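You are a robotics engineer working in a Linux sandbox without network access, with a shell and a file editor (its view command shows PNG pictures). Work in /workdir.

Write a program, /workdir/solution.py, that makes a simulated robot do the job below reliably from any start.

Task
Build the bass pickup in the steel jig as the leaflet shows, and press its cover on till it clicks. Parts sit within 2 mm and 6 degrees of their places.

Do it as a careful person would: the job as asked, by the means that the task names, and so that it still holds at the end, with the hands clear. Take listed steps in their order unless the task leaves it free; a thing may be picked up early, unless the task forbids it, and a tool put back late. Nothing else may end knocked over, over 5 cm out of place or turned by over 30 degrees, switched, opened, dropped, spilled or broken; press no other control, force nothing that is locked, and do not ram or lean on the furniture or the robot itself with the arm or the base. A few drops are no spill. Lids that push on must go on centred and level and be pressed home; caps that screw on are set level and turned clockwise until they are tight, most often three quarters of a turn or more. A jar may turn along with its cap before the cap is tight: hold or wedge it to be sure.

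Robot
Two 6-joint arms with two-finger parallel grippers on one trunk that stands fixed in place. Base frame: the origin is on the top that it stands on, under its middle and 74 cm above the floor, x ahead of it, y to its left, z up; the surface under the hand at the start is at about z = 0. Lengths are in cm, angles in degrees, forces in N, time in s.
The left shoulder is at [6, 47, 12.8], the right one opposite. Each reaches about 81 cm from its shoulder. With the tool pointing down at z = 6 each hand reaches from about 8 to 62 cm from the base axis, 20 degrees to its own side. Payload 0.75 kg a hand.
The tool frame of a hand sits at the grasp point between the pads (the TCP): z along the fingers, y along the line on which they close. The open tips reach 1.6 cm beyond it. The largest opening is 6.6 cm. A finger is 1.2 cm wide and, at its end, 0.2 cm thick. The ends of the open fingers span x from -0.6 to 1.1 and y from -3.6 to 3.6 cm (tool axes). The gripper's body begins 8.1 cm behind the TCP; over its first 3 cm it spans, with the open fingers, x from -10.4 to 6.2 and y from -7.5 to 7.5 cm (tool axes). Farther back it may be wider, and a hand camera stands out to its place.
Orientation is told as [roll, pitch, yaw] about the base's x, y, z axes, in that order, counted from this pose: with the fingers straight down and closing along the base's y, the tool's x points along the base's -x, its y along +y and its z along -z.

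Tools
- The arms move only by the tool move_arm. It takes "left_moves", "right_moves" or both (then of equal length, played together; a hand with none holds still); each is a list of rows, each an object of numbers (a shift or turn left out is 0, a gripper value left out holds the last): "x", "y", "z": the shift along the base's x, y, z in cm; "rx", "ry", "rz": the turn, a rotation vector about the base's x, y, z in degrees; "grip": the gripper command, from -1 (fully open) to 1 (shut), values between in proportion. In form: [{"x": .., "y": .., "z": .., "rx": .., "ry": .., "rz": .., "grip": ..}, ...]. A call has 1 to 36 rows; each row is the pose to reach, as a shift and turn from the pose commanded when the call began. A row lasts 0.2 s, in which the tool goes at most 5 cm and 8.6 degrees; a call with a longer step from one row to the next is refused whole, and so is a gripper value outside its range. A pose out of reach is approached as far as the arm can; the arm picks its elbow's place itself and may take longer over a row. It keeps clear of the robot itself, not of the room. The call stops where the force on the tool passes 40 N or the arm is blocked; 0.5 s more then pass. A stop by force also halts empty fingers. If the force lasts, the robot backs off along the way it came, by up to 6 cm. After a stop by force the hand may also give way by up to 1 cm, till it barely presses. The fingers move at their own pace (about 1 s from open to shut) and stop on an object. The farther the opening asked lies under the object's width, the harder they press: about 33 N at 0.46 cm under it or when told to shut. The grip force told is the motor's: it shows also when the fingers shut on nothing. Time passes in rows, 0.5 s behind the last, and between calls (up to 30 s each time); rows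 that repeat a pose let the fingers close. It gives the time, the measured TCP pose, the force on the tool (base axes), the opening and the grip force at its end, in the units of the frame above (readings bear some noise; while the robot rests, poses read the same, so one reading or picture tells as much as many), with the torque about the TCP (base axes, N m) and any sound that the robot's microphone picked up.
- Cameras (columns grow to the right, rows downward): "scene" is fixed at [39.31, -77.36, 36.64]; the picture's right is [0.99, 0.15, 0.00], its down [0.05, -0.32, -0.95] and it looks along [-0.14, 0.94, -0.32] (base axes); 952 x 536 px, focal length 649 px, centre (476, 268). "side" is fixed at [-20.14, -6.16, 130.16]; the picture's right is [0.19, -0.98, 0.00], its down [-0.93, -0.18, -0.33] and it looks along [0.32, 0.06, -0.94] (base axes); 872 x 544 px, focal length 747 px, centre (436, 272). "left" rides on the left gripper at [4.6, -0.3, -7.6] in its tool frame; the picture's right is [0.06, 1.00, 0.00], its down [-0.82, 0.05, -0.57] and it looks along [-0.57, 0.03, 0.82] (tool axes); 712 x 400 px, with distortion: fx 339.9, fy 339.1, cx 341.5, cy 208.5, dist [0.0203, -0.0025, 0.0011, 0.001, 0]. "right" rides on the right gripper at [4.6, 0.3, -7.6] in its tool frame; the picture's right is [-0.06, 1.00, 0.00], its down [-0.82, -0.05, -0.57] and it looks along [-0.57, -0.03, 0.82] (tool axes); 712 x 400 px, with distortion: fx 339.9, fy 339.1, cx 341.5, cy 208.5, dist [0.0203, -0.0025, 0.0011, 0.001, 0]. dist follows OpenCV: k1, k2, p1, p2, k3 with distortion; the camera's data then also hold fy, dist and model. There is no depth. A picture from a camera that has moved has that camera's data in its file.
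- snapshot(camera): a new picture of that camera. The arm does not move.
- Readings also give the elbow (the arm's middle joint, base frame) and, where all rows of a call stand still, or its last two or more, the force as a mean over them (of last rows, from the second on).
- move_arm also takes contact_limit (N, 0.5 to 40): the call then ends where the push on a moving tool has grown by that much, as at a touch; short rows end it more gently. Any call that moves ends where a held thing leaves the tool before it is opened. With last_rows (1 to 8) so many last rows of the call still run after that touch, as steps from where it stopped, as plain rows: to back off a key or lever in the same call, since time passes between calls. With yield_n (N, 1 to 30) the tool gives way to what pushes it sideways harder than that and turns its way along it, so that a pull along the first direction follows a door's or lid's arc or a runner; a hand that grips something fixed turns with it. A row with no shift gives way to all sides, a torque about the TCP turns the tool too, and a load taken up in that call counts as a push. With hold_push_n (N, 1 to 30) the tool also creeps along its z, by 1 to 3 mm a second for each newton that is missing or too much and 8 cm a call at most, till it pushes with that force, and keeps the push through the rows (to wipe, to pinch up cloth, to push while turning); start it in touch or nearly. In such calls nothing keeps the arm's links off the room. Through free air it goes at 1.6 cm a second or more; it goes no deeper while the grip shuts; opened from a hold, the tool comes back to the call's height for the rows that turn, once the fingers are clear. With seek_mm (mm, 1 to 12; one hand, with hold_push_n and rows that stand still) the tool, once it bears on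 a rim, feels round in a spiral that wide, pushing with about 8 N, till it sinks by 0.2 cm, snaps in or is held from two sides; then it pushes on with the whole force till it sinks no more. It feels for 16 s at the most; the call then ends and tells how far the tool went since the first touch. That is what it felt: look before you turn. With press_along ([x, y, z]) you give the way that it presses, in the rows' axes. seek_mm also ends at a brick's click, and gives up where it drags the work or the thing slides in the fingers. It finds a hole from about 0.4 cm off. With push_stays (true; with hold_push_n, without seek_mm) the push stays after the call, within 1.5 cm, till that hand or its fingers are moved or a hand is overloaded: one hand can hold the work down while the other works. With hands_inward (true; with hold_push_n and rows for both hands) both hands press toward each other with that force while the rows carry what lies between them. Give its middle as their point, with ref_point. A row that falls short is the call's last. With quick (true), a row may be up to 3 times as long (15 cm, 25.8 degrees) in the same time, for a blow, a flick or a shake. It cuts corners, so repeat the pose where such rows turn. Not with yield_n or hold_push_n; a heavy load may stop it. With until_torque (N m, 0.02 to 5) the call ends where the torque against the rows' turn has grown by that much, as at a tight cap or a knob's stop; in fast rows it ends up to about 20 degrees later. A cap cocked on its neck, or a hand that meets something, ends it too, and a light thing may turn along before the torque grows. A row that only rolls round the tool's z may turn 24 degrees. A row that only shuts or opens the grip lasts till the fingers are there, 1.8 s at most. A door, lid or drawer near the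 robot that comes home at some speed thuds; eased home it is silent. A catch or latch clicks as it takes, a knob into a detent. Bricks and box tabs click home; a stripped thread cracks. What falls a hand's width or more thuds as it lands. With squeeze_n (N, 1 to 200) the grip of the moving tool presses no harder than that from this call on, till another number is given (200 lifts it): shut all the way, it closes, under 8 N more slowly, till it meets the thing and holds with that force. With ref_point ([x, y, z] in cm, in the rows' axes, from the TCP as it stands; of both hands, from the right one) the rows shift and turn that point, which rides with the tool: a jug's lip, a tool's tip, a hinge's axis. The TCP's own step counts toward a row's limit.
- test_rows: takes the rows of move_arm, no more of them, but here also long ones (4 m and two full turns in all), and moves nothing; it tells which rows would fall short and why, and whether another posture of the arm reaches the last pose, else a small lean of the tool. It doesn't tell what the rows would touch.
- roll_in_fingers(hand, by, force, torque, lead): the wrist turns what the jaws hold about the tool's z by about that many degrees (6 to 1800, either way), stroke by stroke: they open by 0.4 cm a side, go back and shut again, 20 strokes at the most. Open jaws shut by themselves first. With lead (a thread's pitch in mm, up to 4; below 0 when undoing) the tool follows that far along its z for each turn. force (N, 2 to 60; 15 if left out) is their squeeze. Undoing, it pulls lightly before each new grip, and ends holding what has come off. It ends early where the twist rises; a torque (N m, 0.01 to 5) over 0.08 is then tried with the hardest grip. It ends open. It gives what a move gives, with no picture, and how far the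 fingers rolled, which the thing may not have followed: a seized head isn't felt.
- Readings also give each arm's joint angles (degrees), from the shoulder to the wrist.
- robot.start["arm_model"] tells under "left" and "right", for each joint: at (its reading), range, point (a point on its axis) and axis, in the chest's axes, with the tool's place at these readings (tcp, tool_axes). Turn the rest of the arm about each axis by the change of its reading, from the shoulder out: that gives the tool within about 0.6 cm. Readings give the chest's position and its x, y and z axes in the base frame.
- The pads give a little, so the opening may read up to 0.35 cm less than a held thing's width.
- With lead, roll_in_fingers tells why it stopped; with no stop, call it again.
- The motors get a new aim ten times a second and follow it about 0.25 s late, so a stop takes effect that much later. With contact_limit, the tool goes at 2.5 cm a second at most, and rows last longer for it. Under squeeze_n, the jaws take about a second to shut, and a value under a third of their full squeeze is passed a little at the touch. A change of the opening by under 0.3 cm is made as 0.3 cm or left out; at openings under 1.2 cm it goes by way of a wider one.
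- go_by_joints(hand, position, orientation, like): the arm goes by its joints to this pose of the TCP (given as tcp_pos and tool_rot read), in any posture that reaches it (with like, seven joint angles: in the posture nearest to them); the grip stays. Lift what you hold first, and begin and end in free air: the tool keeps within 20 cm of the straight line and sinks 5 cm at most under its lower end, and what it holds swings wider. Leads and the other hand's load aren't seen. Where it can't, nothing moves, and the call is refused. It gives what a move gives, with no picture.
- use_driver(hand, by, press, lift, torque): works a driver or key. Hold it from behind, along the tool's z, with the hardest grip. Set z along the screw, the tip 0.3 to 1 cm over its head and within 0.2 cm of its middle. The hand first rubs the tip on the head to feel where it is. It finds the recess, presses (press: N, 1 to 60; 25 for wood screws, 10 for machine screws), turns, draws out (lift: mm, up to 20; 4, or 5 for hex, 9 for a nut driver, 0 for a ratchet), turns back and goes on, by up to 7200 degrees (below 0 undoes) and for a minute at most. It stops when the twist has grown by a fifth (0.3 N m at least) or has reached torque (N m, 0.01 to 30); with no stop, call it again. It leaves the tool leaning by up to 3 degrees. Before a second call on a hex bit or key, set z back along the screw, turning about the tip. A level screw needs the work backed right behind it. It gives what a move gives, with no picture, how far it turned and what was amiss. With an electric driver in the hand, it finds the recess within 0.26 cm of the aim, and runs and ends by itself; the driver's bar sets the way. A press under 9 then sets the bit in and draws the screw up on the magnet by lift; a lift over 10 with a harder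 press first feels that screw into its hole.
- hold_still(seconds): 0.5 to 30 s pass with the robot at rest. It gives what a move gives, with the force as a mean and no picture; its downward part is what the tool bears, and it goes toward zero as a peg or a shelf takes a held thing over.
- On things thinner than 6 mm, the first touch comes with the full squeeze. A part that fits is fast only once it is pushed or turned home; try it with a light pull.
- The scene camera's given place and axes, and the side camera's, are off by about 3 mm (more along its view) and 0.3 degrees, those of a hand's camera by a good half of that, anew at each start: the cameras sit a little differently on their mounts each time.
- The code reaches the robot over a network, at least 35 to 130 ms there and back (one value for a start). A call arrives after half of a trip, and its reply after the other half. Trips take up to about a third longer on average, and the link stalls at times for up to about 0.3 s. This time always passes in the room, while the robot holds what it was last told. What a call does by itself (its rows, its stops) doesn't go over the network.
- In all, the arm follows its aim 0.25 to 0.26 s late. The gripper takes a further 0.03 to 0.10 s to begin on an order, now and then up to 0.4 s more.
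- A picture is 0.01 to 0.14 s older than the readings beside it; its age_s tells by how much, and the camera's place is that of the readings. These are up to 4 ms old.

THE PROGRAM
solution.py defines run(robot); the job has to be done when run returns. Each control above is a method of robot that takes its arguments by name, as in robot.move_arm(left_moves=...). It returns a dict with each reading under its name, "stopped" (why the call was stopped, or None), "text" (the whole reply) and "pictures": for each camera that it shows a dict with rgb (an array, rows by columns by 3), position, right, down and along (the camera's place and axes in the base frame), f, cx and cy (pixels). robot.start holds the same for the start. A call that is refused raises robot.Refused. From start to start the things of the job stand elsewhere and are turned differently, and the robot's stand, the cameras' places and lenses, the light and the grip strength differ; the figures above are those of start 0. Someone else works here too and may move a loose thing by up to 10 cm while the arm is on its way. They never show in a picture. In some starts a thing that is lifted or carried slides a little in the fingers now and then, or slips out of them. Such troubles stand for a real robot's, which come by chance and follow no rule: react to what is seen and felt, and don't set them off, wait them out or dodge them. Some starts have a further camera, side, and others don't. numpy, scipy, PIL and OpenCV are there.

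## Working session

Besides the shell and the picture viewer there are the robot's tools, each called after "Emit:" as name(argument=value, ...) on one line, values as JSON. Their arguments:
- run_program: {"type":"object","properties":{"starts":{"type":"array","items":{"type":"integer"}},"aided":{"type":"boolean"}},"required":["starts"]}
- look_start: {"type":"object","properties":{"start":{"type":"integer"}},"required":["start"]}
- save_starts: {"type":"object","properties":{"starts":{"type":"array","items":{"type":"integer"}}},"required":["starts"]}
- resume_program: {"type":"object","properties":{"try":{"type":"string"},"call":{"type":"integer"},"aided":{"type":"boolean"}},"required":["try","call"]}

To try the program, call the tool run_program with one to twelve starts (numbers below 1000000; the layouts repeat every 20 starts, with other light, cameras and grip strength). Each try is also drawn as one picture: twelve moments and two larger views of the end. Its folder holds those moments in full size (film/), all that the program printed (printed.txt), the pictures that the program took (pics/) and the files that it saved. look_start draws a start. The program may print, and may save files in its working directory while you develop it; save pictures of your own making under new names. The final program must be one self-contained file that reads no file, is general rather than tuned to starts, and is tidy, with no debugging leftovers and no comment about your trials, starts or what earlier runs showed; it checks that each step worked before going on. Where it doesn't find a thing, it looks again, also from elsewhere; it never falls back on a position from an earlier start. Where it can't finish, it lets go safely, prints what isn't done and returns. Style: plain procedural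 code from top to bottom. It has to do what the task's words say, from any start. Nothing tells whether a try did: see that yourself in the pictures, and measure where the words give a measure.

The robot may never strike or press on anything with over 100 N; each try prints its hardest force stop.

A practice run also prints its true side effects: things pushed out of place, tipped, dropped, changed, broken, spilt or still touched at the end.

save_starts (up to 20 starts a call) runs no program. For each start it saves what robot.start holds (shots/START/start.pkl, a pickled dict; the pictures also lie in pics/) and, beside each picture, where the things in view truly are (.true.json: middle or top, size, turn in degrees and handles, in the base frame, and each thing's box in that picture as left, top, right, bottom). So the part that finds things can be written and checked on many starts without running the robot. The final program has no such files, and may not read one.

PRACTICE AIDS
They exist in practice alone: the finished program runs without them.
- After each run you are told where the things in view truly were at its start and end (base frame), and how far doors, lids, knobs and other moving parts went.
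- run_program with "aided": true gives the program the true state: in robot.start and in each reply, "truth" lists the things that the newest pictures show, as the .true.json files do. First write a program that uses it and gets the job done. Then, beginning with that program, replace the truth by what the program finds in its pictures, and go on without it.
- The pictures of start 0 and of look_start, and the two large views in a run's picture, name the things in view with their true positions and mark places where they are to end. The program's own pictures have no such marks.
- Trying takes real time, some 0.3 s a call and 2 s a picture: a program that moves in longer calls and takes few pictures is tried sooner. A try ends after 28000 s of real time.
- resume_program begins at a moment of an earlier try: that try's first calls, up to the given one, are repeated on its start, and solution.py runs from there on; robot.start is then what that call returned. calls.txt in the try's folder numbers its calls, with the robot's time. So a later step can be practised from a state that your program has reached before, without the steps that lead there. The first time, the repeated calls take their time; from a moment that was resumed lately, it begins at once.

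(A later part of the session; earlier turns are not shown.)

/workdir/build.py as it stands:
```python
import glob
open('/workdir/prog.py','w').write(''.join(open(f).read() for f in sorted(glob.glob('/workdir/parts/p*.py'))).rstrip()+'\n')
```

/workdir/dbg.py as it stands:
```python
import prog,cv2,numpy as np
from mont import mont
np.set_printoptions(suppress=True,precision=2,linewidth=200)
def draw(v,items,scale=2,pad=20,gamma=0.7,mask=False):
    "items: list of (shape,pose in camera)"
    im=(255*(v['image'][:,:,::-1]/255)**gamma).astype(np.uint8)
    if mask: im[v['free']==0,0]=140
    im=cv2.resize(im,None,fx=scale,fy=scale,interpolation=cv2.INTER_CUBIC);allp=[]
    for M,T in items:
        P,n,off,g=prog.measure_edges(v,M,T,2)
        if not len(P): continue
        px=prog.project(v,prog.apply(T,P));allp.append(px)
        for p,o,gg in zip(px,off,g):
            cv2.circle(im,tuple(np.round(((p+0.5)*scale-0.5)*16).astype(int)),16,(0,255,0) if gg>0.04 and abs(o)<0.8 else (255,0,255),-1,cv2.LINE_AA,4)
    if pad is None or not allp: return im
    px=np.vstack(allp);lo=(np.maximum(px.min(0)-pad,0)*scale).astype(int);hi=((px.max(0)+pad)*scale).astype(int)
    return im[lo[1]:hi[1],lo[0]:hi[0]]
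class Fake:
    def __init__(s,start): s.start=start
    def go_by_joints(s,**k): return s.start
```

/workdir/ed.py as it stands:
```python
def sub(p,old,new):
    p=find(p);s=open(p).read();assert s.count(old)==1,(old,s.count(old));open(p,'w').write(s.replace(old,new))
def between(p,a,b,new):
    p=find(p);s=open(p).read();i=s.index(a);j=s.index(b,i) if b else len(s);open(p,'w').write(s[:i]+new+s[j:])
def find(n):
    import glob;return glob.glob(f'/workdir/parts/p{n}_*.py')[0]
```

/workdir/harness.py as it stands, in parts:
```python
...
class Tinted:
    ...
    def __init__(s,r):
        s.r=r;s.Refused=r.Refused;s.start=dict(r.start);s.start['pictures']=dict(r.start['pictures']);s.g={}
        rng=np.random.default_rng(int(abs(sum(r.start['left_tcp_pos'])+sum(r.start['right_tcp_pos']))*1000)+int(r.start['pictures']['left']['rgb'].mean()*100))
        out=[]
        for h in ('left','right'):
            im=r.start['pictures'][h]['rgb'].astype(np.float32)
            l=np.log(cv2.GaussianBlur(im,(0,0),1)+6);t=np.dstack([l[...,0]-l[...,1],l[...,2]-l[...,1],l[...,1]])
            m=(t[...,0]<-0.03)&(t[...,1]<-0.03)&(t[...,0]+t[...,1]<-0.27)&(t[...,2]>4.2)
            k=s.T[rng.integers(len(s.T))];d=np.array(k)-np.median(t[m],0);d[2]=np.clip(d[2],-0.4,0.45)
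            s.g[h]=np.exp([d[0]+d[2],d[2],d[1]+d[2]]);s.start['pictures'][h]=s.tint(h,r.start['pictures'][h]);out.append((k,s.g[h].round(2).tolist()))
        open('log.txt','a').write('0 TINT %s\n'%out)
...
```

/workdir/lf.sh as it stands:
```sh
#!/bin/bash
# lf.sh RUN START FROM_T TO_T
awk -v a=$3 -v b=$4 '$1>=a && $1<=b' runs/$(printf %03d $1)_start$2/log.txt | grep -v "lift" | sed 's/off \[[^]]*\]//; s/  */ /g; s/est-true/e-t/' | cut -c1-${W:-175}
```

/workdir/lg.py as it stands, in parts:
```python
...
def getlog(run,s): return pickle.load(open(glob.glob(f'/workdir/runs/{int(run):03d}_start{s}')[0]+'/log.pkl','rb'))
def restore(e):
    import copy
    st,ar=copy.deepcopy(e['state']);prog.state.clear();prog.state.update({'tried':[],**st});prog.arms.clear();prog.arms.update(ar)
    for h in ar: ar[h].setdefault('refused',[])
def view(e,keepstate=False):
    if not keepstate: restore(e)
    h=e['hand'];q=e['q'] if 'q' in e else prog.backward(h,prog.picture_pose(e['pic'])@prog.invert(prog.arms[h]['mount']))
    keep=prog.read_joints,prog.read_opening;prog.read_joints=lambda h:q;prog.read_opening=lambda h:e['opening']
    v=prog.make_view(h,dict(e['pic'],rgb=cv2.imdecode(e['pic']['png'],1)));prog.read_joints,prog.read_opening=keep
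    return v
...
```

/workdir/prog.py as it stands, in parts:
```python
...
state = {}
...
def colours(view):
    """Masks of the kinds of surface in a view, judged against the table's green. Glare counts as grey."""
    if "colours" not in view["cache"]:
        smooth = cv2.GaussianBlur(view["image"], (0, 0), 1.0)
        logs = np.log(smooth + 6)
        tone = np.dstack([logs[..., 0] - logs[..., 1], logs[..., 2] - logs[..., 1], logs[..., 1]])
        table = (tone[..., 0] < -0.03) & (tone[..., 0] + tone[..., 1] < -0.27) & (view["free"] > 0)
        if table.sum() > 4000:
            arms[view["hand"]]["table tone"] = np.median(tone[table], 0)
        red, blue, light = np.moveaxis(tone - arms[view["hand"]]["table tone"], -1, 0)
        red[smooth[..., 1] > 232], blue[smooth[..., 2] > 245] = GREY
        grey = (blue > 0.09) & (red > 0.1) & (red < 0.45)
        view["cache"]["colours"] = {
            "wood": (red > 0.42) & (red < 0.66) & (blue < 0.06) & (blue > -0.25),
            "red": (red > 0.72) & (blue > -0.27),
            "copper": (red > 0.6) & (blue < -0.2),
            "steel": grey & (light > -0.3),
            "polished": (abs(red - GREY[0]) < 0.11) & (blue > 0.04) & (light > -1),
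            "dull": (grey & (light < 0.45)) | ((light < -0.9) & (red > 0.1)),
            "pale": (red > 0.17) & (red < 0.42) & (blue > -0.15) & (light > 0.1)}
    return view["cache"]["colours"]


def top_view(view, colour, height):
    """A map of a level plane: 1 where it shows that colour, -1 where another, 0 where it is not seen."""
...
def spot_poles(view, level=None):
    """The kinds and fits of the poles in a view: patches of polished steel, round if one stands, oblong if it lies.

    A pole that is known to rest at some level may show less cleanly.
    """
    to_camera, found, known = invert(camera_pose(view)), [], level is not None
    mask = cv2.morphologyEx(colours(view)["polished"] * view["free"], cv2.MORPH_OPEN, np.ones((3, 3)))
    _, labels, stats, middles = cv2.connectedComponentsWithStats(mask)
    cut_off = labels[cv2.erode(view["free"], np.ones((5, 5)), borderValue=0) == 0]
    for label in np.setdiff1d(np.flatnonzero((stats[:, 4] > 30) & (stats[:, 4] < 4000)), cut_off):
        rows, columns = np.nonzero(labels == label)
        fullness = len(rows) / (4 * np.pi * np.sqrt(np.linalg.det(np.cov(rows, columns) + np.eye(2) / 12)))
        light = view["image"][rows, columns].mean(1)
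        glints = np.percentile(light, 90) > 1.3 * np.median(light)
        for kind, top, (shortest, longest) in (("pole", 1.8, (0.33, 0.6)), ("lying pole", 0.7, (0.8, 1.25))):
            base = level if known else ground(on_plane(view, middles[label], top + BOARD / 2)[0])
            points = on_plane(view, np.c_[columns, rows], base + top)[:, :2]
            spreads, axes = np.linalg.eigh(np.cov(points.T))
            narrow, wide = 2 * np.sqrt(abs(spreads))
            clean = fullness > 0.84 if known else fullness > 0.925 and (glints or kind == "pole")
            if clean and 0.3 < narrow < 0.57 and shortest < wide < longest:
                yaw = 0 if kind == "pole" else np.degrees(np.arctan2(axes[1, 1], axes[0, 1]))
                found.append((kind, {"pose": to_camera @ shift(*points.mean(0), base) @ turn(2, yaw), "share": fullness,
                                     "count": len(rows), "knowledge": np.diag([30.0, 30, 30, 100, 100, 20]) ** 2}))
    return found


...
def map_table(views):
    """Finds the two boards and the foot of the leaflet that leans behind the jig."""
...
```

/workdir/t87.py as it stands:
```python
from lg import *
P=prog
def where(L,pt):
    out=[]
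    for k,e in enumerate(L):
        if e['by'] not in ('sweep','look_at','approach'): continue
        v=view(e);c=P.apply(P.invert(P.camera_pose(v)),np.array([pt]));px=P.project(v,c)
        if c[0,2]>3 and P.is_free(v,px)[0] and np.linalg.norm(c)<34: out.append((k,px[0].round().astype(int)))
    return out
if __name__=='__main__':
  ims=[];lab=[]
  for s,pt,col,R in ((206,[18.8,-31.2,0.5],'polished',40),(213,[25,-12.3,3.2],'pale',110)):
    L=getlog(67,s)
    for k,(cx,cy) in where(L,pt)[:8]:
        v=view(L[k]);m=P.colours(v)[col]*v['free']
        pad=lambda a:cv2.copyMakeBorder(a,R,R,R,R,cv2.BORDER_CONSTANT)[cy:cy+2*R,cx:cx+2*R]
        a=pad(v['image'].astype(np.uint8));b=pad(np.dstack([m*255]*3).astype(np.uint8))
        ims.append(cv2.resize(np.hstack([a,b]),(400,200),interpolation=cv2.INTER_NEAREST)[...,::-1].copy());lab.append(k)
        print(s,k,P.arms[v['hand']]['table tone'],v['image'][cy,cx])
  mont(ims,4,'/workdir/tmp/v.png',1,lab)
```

```bash
cd /workdir; cat > t89.py <<'EOF'
from t87 import *
L=getlog(67,213);restore(L[30])
V=[view(e,True) for e in L[:30] if e['by']=='sweep']
P.map_table(V);print(P.state['leaflet'])
b=sum(cv2.morphologyEx((np.maximum(P.top_view(v,"steel",0),P.top_view(v,"pale",0))>0.5).astype(np.uint8),cv2.MORPH_OPEN,np.ones((5,5))) for v in V)>0
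cv2.imwrite(sys.argv[1],(b*255).astype(np.uint8))
EOF
python3 t89.py tmp/a.png
python3 - <<'EOF'
from ed import *
sub(4,'red[smooth[..., 1] > 232], blue','red[np.median(smooth, 2) > 232], blue')
sub(4,'np.percentile(light, 90) > 1.3 * np.median(light)','np.percentile(light, 90) > min(1.3 * np.median(light), 245)')
s=open('harness.py').read().replace("d=np.array(k)-np.median(t[m],0)","d=np.array(k)-(np.median(t[m],0) if m.sum()>3000 else np.array([-.22,-.18,4.8]))")
open('harness.py','w').write(s)
EOF
python3 build.py; python3 t89.py tmp/b.png; python3 -c "
import cv2,numpy as np
cv2.imwrite('tmp/v.png',np.hstack([cv2.imread('tmp/a.png'),cv2.imread('tmp/b.png')]))"; ./lf.sh 67 206 225 400 | grep -v "settle\|aim side" | head -60
```

```text
(np.float64(23.5), np.float64(-16.5), np.float64(18.0))
(np.float64(33.75), np.float64(-11.0), np.float64(33.5))
 227 #114 v40 seated bar mm [-0.1 0.3 -0. ] deg [ 0. -0. -0.] sh 0.94/210 | e-t [ 0.3 -0. 0. ] tilt 0/0
 227 #114 v40 PART bar 1
 232 #116 v41 again 0.17 bar [12.79 16.99 1.32] sh 0.78/50 | e-t [ 0.5 0.3 -0.7] tilt 0/0
 236 #118 v42 again 0.28 bar [12.8 16.78 1.49] sh 0.74/50 | e-t [ 0.5 0.1 -0.5] tilt 0/0
 245 #123 v42 picked left w 1.09 pinch [0.06 0. 0.54] axis [-0.27 0. -0.96] q [ 73. -6. 140. 11. 32. 157.]
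 248 #125 v43 held mm [1.5 0.3 1. ] deg [-0.5 1.1 -0.4] sh 0.82/37 pinch [-0.11 -0.04 0.44] w 1.09
 252 #127 v44 held mm [-4.9 -0.3 -1.7] deg [ 0.1 6.4 -0.4] sh 0.71/36 pinch [ 0.32 -0.01 0.65] w 1.09
 254 #129 v45 held mm [4.5 0.2 2.9] deg [ 0.5 -5.6 0.7] sh 0.81/36 pinch [-0.1 -0.02 0.37] w 1.09
 258 #132 v46 held mm [-0.7 0. 1.5] deg [0.2 0.8 0. ] sh 0.81/36 pinch [-0.03 -0.02 0.22] w 1.09
 261 #134 v47 held mm [-1.4 -0.1 1.3] deg [ 0.2 -6.3 -0.2] sh 1.00/35 pinch [ 0.11 -0.01 0.08] w 1.09
 261 #135 v48 held mm [0. 0. 0.2] deg [0. 1.2 0.1] sh 1.00/35 pinch [ 0.11 -0.01 0.06] w 1.09
 261 #136 v49 held mm [-0. 0. 0.1] deg [0. 0.5 0. ] sh 1.00/35 pinch [ 0.11 -0.01 0.05] w 1.09
 261 #137 v50 held mm [-0. 0. 0.] deg [0. 0.2 0. ] sh 1.00/35 pinch [ 0.11 -0.01 0.05] w 1.09
 261 #138 v51 held mm [ 0. -0. 0.] deg [-0. 0.1 -0. ] sh 1.00/35 pinch [ 0.11 -0.01 0.05] w 1.09
 266 #139 v51 lowered False 0.40
 266 #140 v52 held mm [-0.1 0.1 0.1] deg [-0.2 0.9 0. ] sh 1.00/35 pinch [ 0.12 -0.02 0.04] w 1.09
 270 #143 v53 held mm [ 0. 0. -0.4] deg [ 0.3 -6.3 -0.5] sh 0.97/37 pinch [ 0.12 -0.02 0.07] w 1.09
 270 #143 v53 TROUBLE in release_height the bar is held so that the fingers have no room
 270 #143 v53 place bar [25. -2.] 90
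 288 #150 v54 PART bar 1
 296 #153 v55 again 0.09 bar [25. -2.08 0.36] sh 0.84/50 | e-t [ 0.4 -0.1 -0. ] tilt 0/0
 300 #155 v56 again 0.06 bar [25.05 -2.08 0.32] sh 0.87/50 | e-t [ 0.4 -0.1 -0.1] tilt 0/0
 310 #160 v56 picked left w 1.09 pinch [-0.02 0. 0.48] axis [-0.28 0. -0.96] q [ 65. 30. 89. 12. 48. 149.]
 313 #162 v57 held mm [-0.3 0.1 0.7] deg [-0.2 0.7 0.3] sh 0.89/36 pinch [ 0.01 -0.02 0.41] w 1.09
 316 #164 v58 held mm [ 0.2 -0.1 -0. ] deg [ 0. -0.1 -0.3] sh 1.00/36 pinch [-0.01 -0.01 0.41] w 1.09
 319 #166 v59 held mm [-0.1 0. 0.9] deg [ 0.1 1.8 -0.1] sh 1.00/36 pinch [-0.01 -0.01 0.32] w 1.09
 321 #168 v60 held mm [ 0.1 -0.1 -0.5] deg [ 0.1 -2.1 0.2] sh 1.00/35 pinch [-0. -0.01 0.37] w 1.09
 323 #170 v61 held mm [0.1 0.1 0.6] deg [ 0. 2. -0.3] sh 1.00/36 pinch [-0.02 -0.02 0.31] w 1.09
 323 #170 v61 lowered True 0.32
 331 #174 v62 seated bar mm [ 0.1 0.3 -0.1] deg [-0. 0. 0.] sh 0.91/338 | e-t [0.4 0. 0. ] tilt 0/0
 331 #174 v62 PART coil 0
 342 #178 v63 again 0.12 coil [14.81 26.37 1.59] sh 0.80/133 | e-t [ 0.6 -0. 0.2] tilt 9/9
 346 #180 v64 again 0.05 coil [14.81 26.39 1.54] sh 0.86/143 | e-t [ 0.6 -0. 0.1] tilt 9/9
 354 #185 v64 picked left w 2.13 pinch [0.51 0. 0.98] axis [-0.4 0. -0.92] q [ 74. -1. 134. -6. 63. -33.]
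 362 #188 v65 held mm [-0.1 0.2 -0.2] deg [1.5 0. 0. ] sh 0.65/91 pinch [0.52 0. 1. ] w 2.11
 367 #191 v66 held mm [0. 0.2 0.1] deg [ 1.2 -0.1 0. ] sh 0.75/91 pinch [0.52 0. 0.99] w 2.11
 367 #191 v66 TROUBLE in insert the left arm cannot reach there
 367 #191 v66 place coil [25. -2.] 90
 387 #200 v67 PART coil 0
```

View /workdir/tmp/v.png

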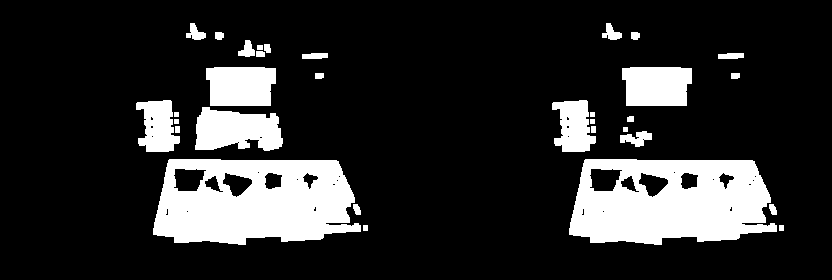

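```bash
cd /workdir; ./lf.sh 67 216 150 202 | grep -v "settle\|aim side" | tail -16; grep -h "again.* bar" runs/06[0-7]*/log.txt | sed 's/.*est-true \[//; s/\].*//' | awk '{printf "%.1f\n",$3}' | sort -n | uniq -c | tr '\n' ';'; grep -c "no room" runs/0[56]*/log.txt | grep -v ":0"; python3 lg.py 67 206 2.5:200:60:510:260 41 42; cp tmp/v.png tmp/a.png; grep "again.* bar" runs/067_start216/log.txt | head -4
```

```text
 163 #79 v28 held mm [-0. 0. -0.] deg [-0. 0. 0.] sh 0.94/229 pinch [-4.1 -0.01 0.63] w 4.49
 165 #81 v29 held mm [-0.1 0. 0.2] deg [ 0. -0.1 0.1] sh 0.91/229 pinch [-4.09 -0.01 0.62] w 4.49
 167 #83 v30 held mm [ 0.3 0. -0.1] deg [ 0. -0.2 -0. ] sh 0.83/229 pinch [-4.12 -0.01 0.64] w 4.49
 167 #83 v30 lowered True 0.00
 173 #87 v31 seated plate mm [-0.7 0.1 -0. ] deg [0. 0.2 0.2] sh 0.91/237 | e-t [-0.2 0.1 0. ] tilt 0/0
 173 #87 v31 PART bar 0
 177 #89 v32 again 0.12 bar [ 7.19 23.6 1.91] sh 0.93/44 | e-t [-0. 0.1 -0.1] tilt 0/0
 181 #91 v33 again 0.11 bar [ 7.28 23.64 1.96] sh 0.89/67 | e-t [ 0.1 0.1 -0. ] tilt 1/0
 188 #95 v33 picked left w 1.09 pinch [-0. 0. 0.49] axis [ 0.41 0. -0.91] q [ 71. -21. 157. 37. 29. -49.]
 191 #97 v34 held mm [0.7 0.1 2.6] deg [-0.5 0.4 -0.3] sh 0.97/34 pinch [-0.07 -0.01 0.23] w 1.09
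 195 #99 v35 held mm [-0.5 -0.1 0.1] deg [-0.9 -0.1 0.1] sh 0.88/34 pinch [-0.02 -0.01 0.22] w 1.09
 197 #101 v36 held mm [-0.7 -0.1 0.6] deg [-0.5 0.4 -0.1] sh 0.94/34 pinch [0.05 0.01 0.16] w 1.09
 200 #104 v37 held mm [ 0. -0. -0.] deg [-0.1 0. -0. ] sh 1.00/34 pinch [0.05 0.01 0.16] w 1.09
 202 #106 v38 held mm [0.3 0. 0.4] deg [ 0.3 -1.1 -0.1] sh 0.89/35 pinch [0.02 0.01 0.12] w 1.09
 202 #106 v38 TROUBLE in release_height the bar is held so that the fingers have no room
 202 #106 v38 place bar [25. 4.] 90
      1 -0.7;      1 -0.5;      1 -0.3;      7 -0.2;     69 -0.1;     44 -0.0;     14 0.0;      3 0.1;runs/067_start206/log.txt:1
runs/067_start216/log.txt:1
 177 #89 v32   again 0.12 bar [ 7.19 23.6   1.91] sh 0.93/44 | est-true [-0.   0.1 -0.1] tilt 0/0
 181 #91 v33   again 0.11 bar [ 7.28 23.64  1.96] sh 0.89/67 | est-true [ 0.1  0.1 -0. ] tilt 1/0
 234 #118 v40   again 0.25 bar [25.1   3.78  0.38] sh 0.86/50 | est-true [-0.1  0.1 -0. ] tilt 0/0
 238 #120 v41   again 0.14 bar [25.16  3.71  0.27] sh 0.83/50 | est-true [-0.   0.  -0.1] tilt 0/0
```

View /workdir/tmp/a.png

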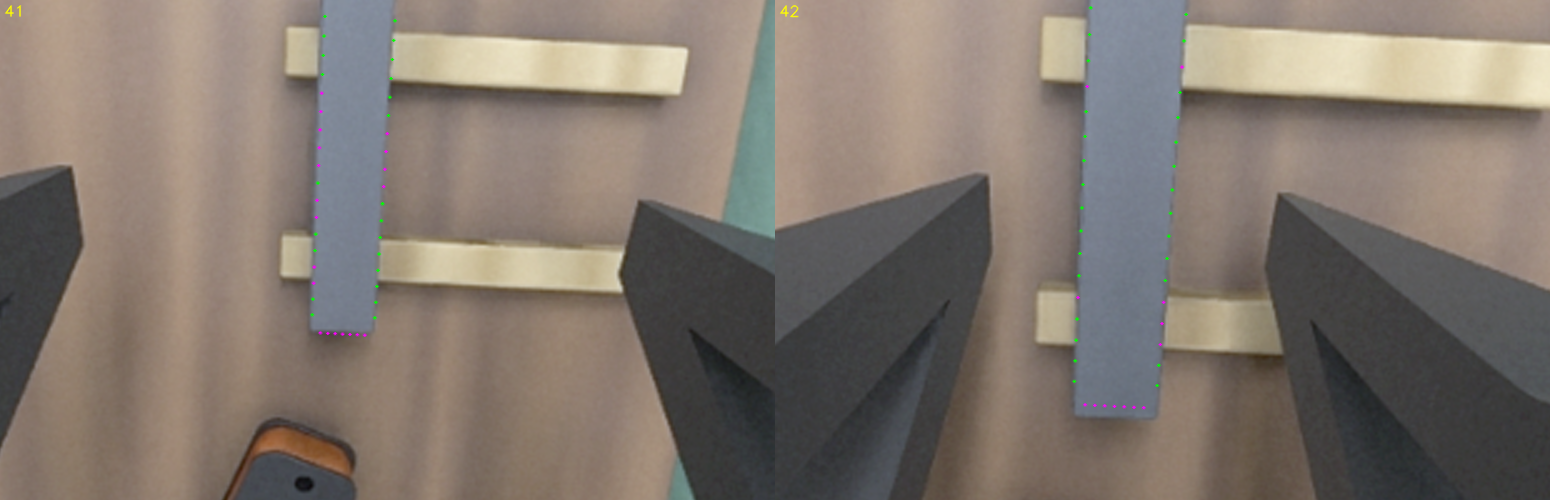

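Emit:
run_program(starts=[206,213,210,220,221,222,228,231,234,235,237,238], aided=true)

```text
start 206: the program ran to its end; ended at 979 s after 504 calls; force stops 0; side effects: none; picture: runs/068_start206/film.png
truly, at the start (base frame, cm): base plate middle [29.8, 26.3, 1.6], turned -157.0 degrees; ferrite bar middle [7.7, 16.7, 2.0], turned -89.0 degrees; wound coil middle [14.2, 26.4, 1.4], turned -111.0 degrees; ferrite bar middle [12.3, 16.7, 2.0], turned -89.0 degrees; wound coil middle [25.6, 15.7, 1.6], turned -153.0 degrees; pole piece middle [23.5, -14.2, 1.8], turned -178.0 degrees; pole piece middle [1.2, -30.5, 0.9], turned -130.0 degrees; pole piece middle [4.1, -34.4, 0.9], turned -47.0 degrees; pole piece middle [10.3, -34.0, 0.9], turned 85.0 degrees; pole piece middle [18.5, -14.3, 1.8], turned -152.0 degrees; pole piece middle [21.5, -29.7, 1.8], turned -86.0 degrees; pole piece middle [28.5, -17.0, 1.8], turned -84.0 degrees; pole piece middle [18.5, -31.2, 0.5], turned -175.0 degrees; pickup cover middle [23.1, -21.6, 2.1], turned -89.0 degrees; leaflet middle [42.5, -2.0, 13.3], turned -90.0 degrees; steel pickup jig middle [15.0, -2.0, 1.0], turned -90.0 degrees
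truly, at the end (base frame, cm): base plate middle [15.0, -2.0, 2.6], turned 90.0 degrees; ferrite bar middle [13.8, -2.0, 2.4], turned -90.0 degrees; wound coil middle [16.1, -1.9, 3.5], turned 90.0 degrees; ferrite bar middle [16.1, -2.0, 2.4], turned -90.0 degrees; wound coil middle [13.8, -1.9, 3.5], turned 90.0 degrees; pole piece middle [13.8, -2.9, 3.7], turned 78.0 degrees; pole piece middle [16.1, -4.7, 3.7], turned 120.0 degrees; pole piece middle [16.1, -2.9, 3.7], turned -167.0 degrees; pole piece middle [16.1, -1.1, 3.7], turned -86.0 degrees; pole piece middle [13.8, -1.1, 3.7], turned 130.0 degrees; pole piece middle [13.8, 0.7, 3.7], turned -148.0 degrees; pole piece middle [13.8, -4.7, 3.7], turned 109.0 degrees; pickup cover middle [15.0, -2.0, 3.2], turned -90.0 degrees; pole board middle [17.1, -21.7, 0.7], turned -89.0 degrees; coil board middle [17.5, 16.8, 0.8], turned -89.0 degrees; steel pickup jig middle [15.0, -2.0, 1.0], turned -90.0 degrees
the bar is held so that the fingers have no room
The pickup is built and its cover has clicked home.
end t 979.0 real 1126 built 14 calls 504 pics 160

start 213: the program ran to its end; ended at 759 s after 403 calls; force stops 0; side effects: none; picture: runs/068_start213/film.png
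truly, at the start (base frame, cm): base plate middle [26.6, 28.1, 1.8], turned -88.0 degrees; ferrite bar middle [8.0, 27.3, 2.0], turned -88.0 degrees; wound coil middle [28.9, 36.9, 1.5], turned -157.0 degrees; ferrite bar middle [12.6, 27.5, 2.0], turned -88.0 degrees; wound coil middle [20.8, 27.8, 1.6], turned -88.0 degrees; pole piece middle [15.8, -21.9, 0.9], turned 131.0 degrees; pole piece middle [0.8, -20.3, 0.9], turned 49.0 degrees; pole piece middle [2.3, -16.7, 0.9], turned -101.0 degrees; pole piece middle [10.3, -25.1, 0.9], turned 7.0 degrees; pole piece middle [16.7, -14.4, 1.8], turned -115.0 degrees; pole piece middle [17.1, -17.8, 1.8], turned -83.0 degrees; pole piece middle [24.3, -20.0, 1.8], turned 41.0 degrees; pole piece middle [15.0, -4.2, 1.8], turned 118.0 degrees; pickup cover middle [24.7, -12.3, 2.1], turned -176.0 degrees; leaflet middle [42.8, 11.1, 13.3], turned -91.0 degrees; pole board middle [17.0, -12.5, 0.7], turned -90.0 degrees
truly, at the end (base frame, cm): base plate middle [15.0, 8.0, 2.6], turned -90.0 degrees; ferrite bar middle [13.9, 8.0, 2.4], turned -90.0 degrees; wound coil middle [13.9, 8.0, 3.5], turned -90.0 degrees; ferrite bar middle [16.2, 8.0, 2.4], turned 90.0 degrees; wound coil middle [16.2, 8.0, 3.5], turned 90.0 degrees; pole piece middle [16.2, 7.1, 3.7], turned -8.0 degrees; pole piece middle [16.2, 8.9, 3.7], turned -12.0 degrees; pole piece middle [16.2, 10.7, 3.7], turned -175.0 degrees; pole piece middle [13.9, 10.7, 3.7], turned -25.0 degrees; pole piece middle [13.9, 8.9, 3.7], turned -163.0 degrees; pole piece middle [13.9, 7.1, 3.7], turned -136.0 degrees; pole piece middle [13.9, 5.3, 3.7], turned -4.0 degrees; pole piece middle [16.2, 5.3, 3.7], turned 74.0 degrees; pickup cover middle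 [15.0, 8.0, 3.2], turned 90.0 degrees; coil board middle [17.8, 27.7, 0.8], turned -88.0 degrees; pole board middle [17.0, -12.5, 0.7], turned -90.0 degrees
The pickup is built and its cover has clicked home.
end t 758.7 real 956 built 14 calls 403 pics 133

start 210: the program ran to its end; ended at 1363 s after 703 calls; force stops 0; side effects: none; picture: runs/068_start210/film.png
truly, at the start (base frame, cm): base plate middle [47.7, 26.9, 1.8], turned -91.0 degrees; ferrite bar middle [27.6, 27.3, 2.0], turned -91.0 degrees; wound coil middle [26.9, 37.4, 1.3], turned 63.0 degrees; ferrite bar middle [32.2, 27.2, 2.0], turned -91.0 degrees; wound coil middle [37.6, 22.1, 1.6], turned 74.0 degrees; pole piece middle [25.2, -2.7, 0.5], turned 6.0 degrees; pole piece middle [18.4, -25.2, 0.9], turned 6.0 degrees; pole piece middle [25.5, -26.6, 0.9], turned -155.0 degrees; pole piece middle [21.9, -23.1, 0.9], turned -47.0 degrees; pole piece middle [35.5, -21.1, 0.5], turned 0.0 degrees; pole piece middle [37.5, -17.1, 1.8], turned -67.0 degrees; pole piece middle [49.5, -15.6, 1.8], turned -11.0 degrees; pole piece middle [41.5, -17.0, 1.8], turned 40.0 degrees; pickup cover middle [42.0, -7.0, 2.1], turned -141.0 degrees; coil board middle [37.4, 27.2, 0.8], turned -91.0 degrees; steel pickup jig middle [35.0, 8.0, 1.0], turned -90.0 degrees
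truly, at the end (base frame, cm): base plate middle [35.0, 8.1, 2.6], turned 90.0 degrees; ferrite bar middle [33.9, 8.1, 2.4], turned -90.0 degrees; wound coil middle [33.9, 8.0, 3.5], turned -90.0 degrees; ferrite bar middle [36.2, 8.1, 2.4], turned -90.0 degrees; wound coil middle [36.2, 8.0, 3.5], turned 90.0 degrees; pole piece middle [36.2, 8.9, 3.7], turned -163.0 degrees; pole piece middle [36.2, 5.3, 3.7], turned -152.0 degrees; pole piece middle [33.9, 8.9, 3.7], turned 6.0 degrees; pole piece middle [33.9, 10.7, 3.7], turned 102.0 degrees; pole piece middle [36.2, 7.1, 3.7], turned 158.0 degrees; pole piece middle [36.2, 6.2, 4.6], turned 74.0 degrees; pole piece middle [33.9, 5.3, 3.7], turned 63.0 degrees; pole piece middle [33.9, 7.1, 3.7], turned 118.0 degrees; pickup cover middle [41.8, -7.2, 2.1], turned -140.0 degrees; coil board middle [37.4, 27.2, 0.8], turned -91.0 degrees; pole board middle [37.7, -11.2, 0.7], turned -83.0 degrees
the pole is not where it was
the pole does not sit in its seat
the pole is not where it was
the pole is not where it was
Not done: fitting pole 8, fitting cover 1, pressing the cover home
end t 1362.8 real 1395 built 12 calls 703 pics 241

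start 220: the program ran to its end; ended at 848 s after 449 calls; force stops 0; side effects: none; picture: runs/068_start220/film.png
truly, at the start (base frame, cm): base plate middle [40.8, 23.5, 1.8], turned -90.0 degrees; ferrite bar middle [22.2, 23.5, 2.0], turned -90.0 degrees; wound coil middle [37.5, 13.8, 1.2], turned 6.0 degrees; ferrite bar middle [26.8, 23.5, 2.0], turned -90.0 degrees; wound coil middle [22.9, 32.6, 1.5], turned -70.0 degrees; pole piece middle [40.9, -21.9, 1.8], turned 163.0 degrees; pole piece middle [17.4, -20.8, 0.9], turned 127.0 degrees; pole piece middle [16.8, -24.7, 0.9], turned 5.0 degrees; pole piece middle [18.6, -32.4, 0.9], turned 89.0 degrees; pole piece middle [42.5, -15.5, 1.8], turned -98.0 degrees; pole piece middle [35.4, -20.3, 1.8], turned 56.0 degrees; pole piece middle [34.4, -25.7, 1.8], turned -50.0 degrees; pole piece middle [34.0, -13.7, 1.8], turned -93.0 degrees; pickup cover middle [42.7, -8.5, 2.0], turned -91.0 degrees; pole board middle [32.8, -17.5, 0.7], turned -90.0 degrees; steel pickup jig middle [30.0, 3.0, 1.0], turned -90.0 degrees
truly, at the end (base frame, cm): base plate middle [30.0, 3.0, 2.6], turned 90.0 degrees; ferrite bar middle [28.9, 3.1, 2.4], turned -90.0 degrees; wound coil middle [31.1, 3.0, 3.5], turned -90.0 degrees; ferrite bar middle [31.2, 3.0, 2.4], turned -90.0 degrees; wound coil middle [28.8, 3.1, 3.5], turned -90.0 degrees; pole piece middle [28.8, 3.9, 3.7], turned 29.0 degrees; pole piece middle [31.1, 5.7, 3.7], turned 26.0 degrees; pole piece middle [31.1, 4.0, 3.7], turned -86.0 degrees; pole piece middle [31.2, 2.2, 3.7], turned -49.0 degrees; pole piece middle [31.2, 0.4, 3.7], turned 165.0 degrees; pole piece middle [28.9, 5.8, 3.7], turned -30.0 degrees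; pole piece middle [28.9, 2.2, 3.7], turned -144.0 degrees; pole piece middle [28.8, 0.4, 3.7], turned 178.0 degrees; pickup cover middle [30.0, 3.0, 3.2], turned -90.0 degrees; coil board middle [32.0, 23.5, 0.8], turned -90.0 degrees; pole board middle [32.8, -17.5, 0.7], turned -90.0 degrees
the fingers missed the pole
The pickup is built and its cover has clicked home.
end t 848.1 real 983 built 14 calls 449 pics 142

start 221: the program ran to its end; ended at 861 s after 444 calls; force stops 0; side effects: none; picture: runs/068_start221/film.png
truly, at the start (base frame, cm): base plate middle [35.3, 33.1, 1.8], turned 113.0 degrees; ferrite bar middle [17.9, 28.9, 2.0], turned -95.0 degrees; wound coil middle [26.7, 20.9, 1.6], turned 157.0 degrees; ferrite bar middle [22.5, 28.4, 2.0], turned -95.0 degrees; wound coil middle [23.3, 36.8, 1.6], turned -26.0 degrees; pole piece middle [19.9, -8.0, 1.8], turned -95.0 degrees; pole piece middle [11.1, -21.6, 0.9], turned 111.0 degrees; pole piece middle [19.6, -24.3, 0.9], turned -69.0 degrees; pole piece middle [19.4, -10.5, 1.8], turned -78.0 degrees; pole piece middle [27.4, -19.3, 1.8], turned 25.0 degrees; pole piece middle [26.8, -7.2, 1.8], turned 146.0 degrees; pole piece middle [21.8, -20.4, 1.8], turned 143.0 degrees; pole piece middle [36.0, -4.6, 1.8], turned -51.0 degrees; pickup cover middle [38.5, -20.1, 1.9], turned -34.0 degrees; pole board middle [27.0, -12.5, 0.7], turned -90.0 degrees; steel pickup jig middle [25.0, 8.0, 1.0], turned -90.0 degrees
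truly, at the end (base frame, cm): base plate middle [25.0, 8.0, 2.6], turned -90.0 degrees; ferrite bar middle [26.2, 8.0, 2.4], turned -90.0 degrees; wound coil middle [26.2, 8.0, 3.5], turned 90.0 degrees; ferrite bar middle [23.9, 8.0, 2.4], turned -90.0 degrees; wound coil middle [23.9, 8.0, 3.5], turned 90.0 degrees; pole piece middle [26.2, 5.3, 3.7], turned -180.0 degrees; pole piece middle [26.2, 10.7, 3.7], turned 28.0 degrees; pole piece middle [26.1, 7.1, 3.7], turned -152.0 degrees; pole piece middle [23.9, 10.7, 3.7], turned 101.0 degrees; pole piece middle [23.8, 5.3, 3.7], turned -65.0 degrees; pole piece middle [23.8, 7.1, 3.7], turned 57.0 degrees; pole piece middle [23.8, 8.9, 3.7], turned 59.0 degrees; pole piece middle [26.1, 8.9, 3.7], turned 96.0 degrees; pickup cover middle [25.0, 8.0, 3.2], turned 90.0 degrees; coil board middle [27.7, 28.0, 0.8], turned -95.0 degrees; pole board middle [27.0, -12.5, 0.7], turned -90.0 degrees
the pole is not where it was
The pickup is built and its cover has clicked home.
end t 861.1 real 1027 built 14 calls 444 pics 143

start 222: the program ran to its end; ended at 864 s after 453 calls; force stops 0; side effects: none; picture: runs/068_start222/film.png
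truly, at the start (base frame, cm): base plate middle [37.6, 14.0, 1.5], turned 1.0 degrees; ferrite bar middle [22.2, 23.5, 2.0], turned -90.0 degrees; wound coil middle [44.4, 22.5, 1.6], turned -75.0 degrees; ferrite bar middle [26.8, 23.5, 2.0], turned -90.0 degrees; wound coil middle [35.0, 23.5, 1.6], turned -90.0 degrees; pole piece middle [26.4, -21.9, 1.8], turned -25.0 degrees; pole piece middle [13.4, -27.4, 0.9], turned 78.0 degrees; pole piece middle [20.5, -22.3, 1.8], turned -22.0 degrees; pole piece middle [20.3, -17.8, 1.8], turned 35.0 degrees; pole piece middle [34.8, -10.0, 1.8], turned -155.0 degrees; pole piece middle [37.2, -15.7, 1.8], turned -21.0 degrees; pole piece middle [43.2, -14.2, 1.8], turned -79.0 degrees; pole piece middle [33.5, -24.0, 1.8], turned -132.0 degrees; pickup cover middle [41.0, -23.4, 2.1], turned -140.0 degrees; pole board middle [32.0, -17.5, 0.7], turned -90.0 degrees; steel pickup jig middle [30.0, 3.0, 1.0], turned -90.0 degrees
truly, at the end (base frame, cm): base plate middle [30.0, 3.0, 2.6], turned -90.0 degrees; ferrite bar middle [28.9, 3.1, 2.4], turned -90.0 degrees; wound coil middle [31.2, 3.0, 3.4], turned -90.0 degrees; ferrite bar middle [31.2, 3.1, 2.4], turned -90.0 degrees; wound coil middle [28.8, 3.0, 3.5], turned -90.0 degrees; pole piece middle [28.9, 2.1, 3.7], turned -121.0 degrees; pole piece middle [31.2, 4.0, 3.7], turned -42.0 degrees; pole piece middle [31.2, 2.2, 3.7], turned -2.0 degrees; pole piece middle [31.2, 5.8, 3.7], turned 31.0 degrees; pole piece middle [28.9, 0.3, 3.7], turned 156.0 degrees; pole piece middle [31.2, 0.4, 3.7], turned -98.0 degrees; pickup cover middle [30.0, 3.0, 3.2], turned -90.0 degrees; coil board middle [32.0, 23.5, 0.8], turned -90.0 degrees; pole board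 middle [32.0, -17.5, 0.7], turned -90.0 degrees; steel pickup jig middle [30.0, 3.0, 1.0], turned -90.0 degrees
the pole is not where it was
The pickup is built and its cover has clicked home.
end t 864.4 real 1020 built 14 calls 453 pics 149

start 228: the program ran to its end; ended at 946 s after 486 calls; force stops 0; side effects: none; picture: runs/068_start228/film.png
truly, at the start (base frame, cm): base plate middle [43.0, 34.4, 1.8], turned -179.0 degrees; ferrite bar middle [22.2, 28.5, 2.0], turned -90.0 degrees; wound coil middle [21.9, 20.1, 1.6], turned -167.0 degrees; ferrite bar middle [26.8, 28.5, 2.0], turned -90.0 degrees; wound coil middle [42.8, 23.2, 1.6], turned -54.0 degrees; pole piece middle [36.3, -4.9, 1.8], turned 150.0 degrees; pole piece middle [18.9, -20.9, 0.9], turned -87.0 degrees; pole piece middle [24.5, -22.9, 0.9], turned 93.0 degrees; pole piece middle [21.8, -15.6, 1.8], turned 83.0 degrees; pole piece middle [42.2, -5.3, 1.8], turned 145.0 degrees; pole piece middle [45.5, -8.2, 0.5], turned -95.0 degrees; pole piece middle [32.1, -12.0, 1.8], turned -70.0 degrees; pole piece middle [42.6, -15.9, 1.8], turned -145.0 degrees; pickup cover middle [38.0, -12.5, 2.1], turned -90.0 degrees; pole board middle [32.0, -12.5, 0.7], turned -90.0 degrees; coil board middle [32.0, 28.5, 0.8], turned -90.0 degrees
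truly, at the end (base frame, cm): base plate middle [30.0, 8.0, 2.6], turned 90.0 degrees; ferrite bar middle [31.1, 8.0, 2.4], turned -90.0 degrees; wound coil middle [31.1, 8.0, 3.5], turned -90.0 degrees; ferrite bar middle [28.8, 8.1, 2.4], turned -90.0 degrees; wound coil middle [28.8, 8.0, 3.4], turned -90.0 degrees; pole piece middle [28.8, 5.3, 3.7], turned 150.0 degrees; pole piece middle [31.1, 7.1, 3.7], turned -9.0 degrees; pole piece middle [28.8, 10.7, 3.7], turned 0.0 degrees; pole piece middle [31.1, 8.9, 3.7], turned 147.0 degrees; pole piece middle [28.8, 8.9, 3.7], turned 125.0 degrees; pole piece middle [31.1, 10.7, 3.7], turned -107.0 degrees; pole piece middle [28.8, 7.1, 3.7], turned -117.0 degrees; pole piece middle [31.1, 5.3, 3.7], turned 152.0 degrees; pickup cover middle [30.0, 8.0, 3.2], turned 90.0 degrees; coil board middle [32.0, 28.5, 0.8], turned -90.0 degrees; pole board middle [32.0, -12.5, 0.7], turned -90.0 degrees
the pole is not where it was
The pickup is built and its cover has clicked home.
end t 945.9 real 1074 built 14 calls 486 pics 151

start 231: the program ran to its end; ended at 864 s after 445 calls; force stops 0; side effects: none; picture: runs/068_start231/film.png
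truly, at the start (base frame, cm): base plate middle [25.8, 15.2, 1.8], turned 6.0 degrees; ferrite bar middle [22.2, 23.5, 2.0], turned -90.0 degrees; wound coil middle [29.7, 32.9, 1.3], turned -12.0 degrees; ferrite bar middle [26.8, 23.5, 2.0], turned -90.0 degrees; wound coil middle [18.8, 32.8, 1.2], turned -179.0 degrees; pole piece middle [31.1, -18.6, 1.8], turned 1.0 degrees; pole piece middle [16.7, -20.1, 0.9], turned -165.0 degrees; pole piece middle [23.3, -28.6, 0.9], turned -73.0 degrees; pole piece middle [14.7, -23.7, 0.9], turned -45.0 degrees; pole piece middle [30.6, -10.9, 1.8], turned 134.0 degrees; pole piece middle [34.8, -26.8, 0.9], turned -127.0 degrees; pole piece middle [24.5, -11.2, 1.8], turned -75.0 degrees; pole piece middle [27.1, -8.2, 0.9], turned 127.0 degrees; pickup cover middle [41.2, -12.3, 2.1], turned -167.0 degrees; pole board middle [32.0, -17.5, 0.7], turned -90.0 degrees; coil board middle [32.0, 23.5, 0.8], turned -90.0 degrees
truly, at the end (base frame, cm): base plate middle [30.0, 3.0, 2.6], turned -90.0 degrees; ferrite bar middle [28.9, 3.1, 2.4], turned -90.0 degrees; wound coil middle [28.9, 3.0, 3.5], turned 90.0 degrees; ferrite bar middle [31.2, 3.1, 2.4], turned -90.0 degrees; wound coil middle [31.2, 3.1, 3.5], turned -90.0 degrees; pole piece middle [28.9, 0.3, 3.7], turned 132.0 degrees; pole piece middle [31.2, 0.4, 3.7], turned -115.0 degrees; pole piece middle [28.9, 3.9, 3.7], turned -78.0 degrees; pole piece middle [28.9, 2.1, 3.7], turned 119.0 degrees; pickup cover middle [30.0, 3.0, 3.2], turned 90.0 degrees; coil board middle [32.0, 23.5, 0.8], turned -90.0 degrees; pole board middle [32.0, -17.5, 0.7], turned -90.0 degrees; steel pickup jig middle [30.0, 3.0, 1.0], turned -90.0 degrees
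the pole is not where it was
The pickup is built and its cover has clicked home.
end t 863.9 real 1042 built 14 calls 445 pics 142

start 234: the program ran to its end; ended at 903 s after 450 calls; force stops 0; side effects: none; picture: runs/068_start234/film.png
truly, at the start (base frame, cm): base plate middle [43.1, 34.3, 1.8], turned -78.0 degrees; ferrite bar middle [22.2, 33.5, 2.0], turned -90.0 degrees; wound coil middle [30.2, 33.5, 1.6], turned -90.0 degrees; ferrite bar middle [26.8, 33.5, 2.0], turned -90.0 degrees; wound coil middle [31.0, 43.0, 1.3], turned -167.0 degrees; pole piece middle [28.6, -11.0, 1.8], turned -98.0 degrees; pole piece middle [14.1, -10.8, 0.9], turned 102.0 degrees; pole piece middle [19.8, -19.0, 0.9], turned 77.0 degrees; pole piece middle [24.4, -9.6, 1.8], turned -117.0 degrees; pole piece middle [28.1, -15.2, 1.8], turned 33.0 degrees; pole piece middle [18.4, 1.8, 0.9], turned -89.0 degrees; pole piece middle [37.3, 0.9, 1.8], turned -110.0 degrees; pole piece middle [33.5, -1.2, 1.8], turned -4.0 degrees; pickup cover middle [35.0, -12.6, 2.1], turned -68.0 degrees; pole board middle [32.0, -7.5, 0.7], turned -90.0 degrees; steel pickup jig middle [30.0, 13.0, 1.0], turned -90.0 degrees
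truly, at the end (base frame, cm): base plate middle [30.0, 13.0, 2.6], turned -90.0 degrees; ferrite bar middle [28.8, 13.1, 2.4], turned 90.0 degrees; wound coil middle [28.8, 13.0, 3.5], turned -90.0 degrees; ferrite bar middle [31.1, 13.1, 2.4], turned 90.0 degrees; wound coil middle [31.1, 13.0, 3.5], turned -90.0 degrees; pole piece middle [28.8, 12.1, 3.7], turned -149.0 degrees; pole piece middle [31.1, 12.1, 3.7], turned 157.0 degrees; pole piece middle [28.8, 15.7, 3.7], turned 91.0 degrees; pole piece middle [31.1, 10.3, 3.7], turned -121.0 degrees; pole piece middle [28.8, 13.9, 3.7], turned 31.0 degrees; pole piece middle [31.1, 15.7, 3.7], turned 0.0 degrees; pole piece middle [31.1, 13.9, 3.7], turned -61.0 degrees; pole piece middle [28.8, 10.3, 3.7], turned 39.0 degrees; pickup cover middle [30.0, 13.0, 3.2], turned -90.0 degrees; coil board middle [32.0, 33.5, 0.8], turned -90.0 degrees; steel pickup jig middle [30.0, 13.0, 1.0], turned -90.0 degrees
the pole cannot be made out in the fingers
The pickup is built and its cover has clicked home.
end t 902.7 real 1065 built 14 calls 450 pics 144

start 235: the program ran to its end; ended at 901 s after 461 calls; force stops 0; side effects: none; picture: runs/068_start235/film.png
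truly, at the start (base frame, cm): base plate middle [35.6, 19.5, 1.7], turned -178.0 degrees; ferrite bar middle [17.2, 28.5, 2.0], turned -90.0 degrees; wound coil middle [36.1, 33.2, 1.6], turned 107.0 degrees; ferrite bar middle [21.8, 28.5, 2.0], turned -90.0 degrees; wound coil middle [30.0, 28.5, 1.6], turned -90.0 degrees; pole piece middle [33.2, -21.8, 0.9], turned -102.0 degrees; pole piece middle [17.1, -26.5, 0.9], turned -83.0 degrees; pole piece middle [12.4, -24.7, 0.9], turned 170.0 degrees; pole piece middle [13.2, -14.6, 0.5], turned -94.0 degrees; pole piece middle [38.6, -10.0, 1.8], turned 34.0 degrees; pole piece middle [23.0, -20.7, 1.8], turned -18.0 degrees; pole piece middle [26.8, -18.6, 1.8], turned -30.0 degrees; pole piece middle [14.6, -5.2, 1.8], turned 166.0 degrees; pickup cover middle [33.0, -12.5, 2.1], turned -90.0 degrees; pole board middle [27.0, -12.5, 0.7], turned -90.0 degrees; steel pickup jig middle [25.0, 8.0, 1.0], turned -90.0 degrees
truly, at the end (base frame, cm): base plate middle [25.0, 8.0, 2.6], turned 90.0 degrees; ferrite bar middle [26.1, 8.0, 2.4], turned -90.0 degrees; wound coil middle [23.8, 8.0, 3.4], turned 90.0 degrees; ferrite bar middle [23.8, 8.1, 2.4], turned -90.0 degrees; wound coil middle [26.1, 8.1, 3.5], turned -90.0 degrees; pole piece middle [26.1, 7.2, 3.7], turned -101.0 degrees; pole piece middle [23.8, 5.3, 3.7], turned -178.0 degrees; pole piece middle [26.1, 9.0, 3.7], turned 89.0 degrees; pole piece middle [26.1, 10.8, 3.7], turned 30.0 degrees; pole piece middle [23.8, 8.9, 3.7], turned -129.0 degrees; pole piece middle [23.8, 10.7, 3.7], turned -114.0 degrees; pole piece middle [26.1, 5.4, 3.7], turned -122.0 degrees; pole piece middle [23.8, 7.1, 3.7], turned 90.0 degrees; pickup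 cover middle [25.0, 8.0, 3.2], turned -90.0 degrees; coil board middle [27.0, 28.5, 0.8], turned -90.0 degrees; pole board middle [27.0, -12.5, 0.7], turned -90.0 degrees
The pickup is built and its cover has clicked home.
end t 900.8 real 1035 built 14 calls 461 pics 142

start 237: the program ran to its end; ended at 845 s after 441 calls; force stops 0; side effects: none; picture: runs/068_start237/film.png
truly, at the start (base frame, cm): base plate middle [30.4, 28.3, 1.8], turned 95.0 degrees; ferrite bar middle [12.2, 23.5, 2.0], turned -90.0 degrees; wound coil middle [18.1, 31.9, 1.6], turned -173.0 degrees; ferrite bar middle [16.8, 23.5, 2.0], turned -90.0 degrees; wound coil middle [32.3, 15.4, 1.6], turned 42.0 degrees; pole piece middle [21.2, -17.9, 1.8], turned 80.0 degrees; pole piece middle [7.6, -32.4, 0.9], turned -136.0 degrees; pole piece middle [14.4, -30.0, 0.9], turned -173.0 degrees; pole piece middle [15.2, -20.0, 1.8], turned -50.0 degrees; pole piece middle [20.6, -7.9, 0.5], turned -1.0 degrees; pole piece middle [22.9, -23.4, 1.8], turned -163.0 degrees; pole piece middle [30.8, -19.9, 1.8], turned -25.0 degrees; pole piece middle [8.5, -14.1, 0.9], turned -36.0 degrees; pickup cover middle [28.6, -12.6, 2.1], turned 150.0 degrees; leaflet middle [47.5, 3.0, 13.3], turned -90.0 degrees; steel pickup jig middle [20.0, 3.0, 1.0], turned -90.0 degrees
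truly, at the end (base frame, cm): base plate middle [20.0, 3.0, 2.6], turned 90.0 degrees; ferrite bar middle [18.9, 3.0, 2.4], turned -90.0 degrees; wound coil middle [18.9, 3.1, 3.5], turned -90.0 degrees; ferrite bar middle [21.2, 3.1, 2.4], turned -90.0 degrees; wound coil middle [21.2, 3.0, 3.5], turned -90.0 degrees; pole piece middle [18.9, 0.4, 3.7], turned 9.0 degrees; pole piece middle [21.2, 4.0, 3.7], turned 74.0 degrees; pole piece middle [21.2, 0.3, 3.7], turned -146.0 degrees; pole piece middle [18.9, 5.8, 3.7], turned -128.0 degrees; pole piece middle [21.2, 5.8, 3.7], turned 135.0 degrees; pole piece middle [18.9, 2.2, 3.7], turned 125.0 degrees; pole piece middle [18.9, 4.0, 3.7], turned -162.0 degrees; pole piece middle [21.2, 2.1, 3.7], turned -122.0 degrees; pickup cover middle [20.0, 3.0, 3.2], turned 90.0 degrees; coil board middle [22.0, 23.5, 0.8], turned -90.0 degrees; pole board middle [22.0, -17.5, 0.7], turned -90.0 degrees
The pickup is built and its cover has clicked home.
end t 845.1 real 997 built 14 calls 441 pics 139

start 238: the program ran to its end; ended at 802 s after 433 calls; force stops 0; side effects: none; picture: runs/068_start238/film.png
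truly, at the start (base frame, cm): base plate middle [38.2, 9.4, 1.7], turned -77.0 degrees; ferrite bar middle [17.2, 18.5, 2.0], turned -90.0 degrees; wound coil middle [16.7, 10.6, 1.6], turned -180.0 degrees; ferrite bar middle [21.8, 18.5, 2.0], turned -90.0 degrees; wound coil middle [30.2, 13.3, 1.6], turned -87.0 degrees; pole piece middle [21.6, -21.3, 1.8], turned 27.0 degrees; pole piece middle [10.7, -22.9, 0.9], turned 118.0 degrees; pole piece middle [16.0, -30.7, 1.8], turned -25.0 degrees; pole piece middle [11.8, -34.4, 0.9], turned 121.0 degrees; pole piece middle [40.3, -13.7, 0.9], turned 179.0 degrees; pole piece middle [35.4, -29.9, 1.8], turned 1.0 degrees; pole piece middle [37.8, -18.9, 1.8], turned 19.0 degrees; pole piece middle [26.6, -16.0, 1.8], turned -50.0 degrees; pickup cover middle [28.6, -23.4, 2.1], turned 7.0 degrees; pole board middle [27.0, -22.5, 0.7], turned -90.0 degrees; steel pickup jig middle [25.0, -2.0, 1.0], turned -90.0 degrees
truly, at the end (base frame, cm): base plate middle [25.0, -2.0, 2.6], turned -90.0 degrees; ferrite bar middle [26.1, -2.0, 2.4], turned -90.0 degrees; wound coil middle [23.9, -2.0, 3.5], turned -90.0 degrees; ferrite bar middle [23.8, -2.0, 2.4], turned -90.0 degrees; wound coil middle [26.2, -2.0, 3.5], turned -90.0 degrees; pole piece middle [23.9, -4.7, 3.7], turned -19.0 degrees; pole piece middle [26.2, -2.9, 3.7], turned -149.0 degrees; pole piece middle [23.9, -2.9, 3.7], turned 4.0 degrees; pole piece middle [26.2, -1.1, 3.7], turned -30.0 degrees; pole piece middle [26.2, -4.7, 3.7], turned 59.0 degrees; pole piece middle [26.1, 0.7, 3.7], turned -91.0 degrees; pole piece middle [23.9, 0.8, 3.7], turned 59.0 degrees; pole piece middle [23.9, -1.1, 3.7], turned 39.0 degrees; pickup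 cover middle [25.0, -2.0, 3.2], turned 90.0 degrees; pole board middle [26.9, -22.5, 0.7], turned -90.0 degrees; coil board middle [27.0, 18.5, 0.8], turned -90.0 degrees
the left arm was stopped: stopped in row 7 (left hand): the held thing left the tool; the commanded pose is now the measured one
the left arm was stopped: stopped in row 7 (left hand): the held thing left the tool; the commanded pose is now the measured one
The pickup is built and its cover has clicked home.
end t 802.2 real 972 built 14 calls 433 pics 138
```

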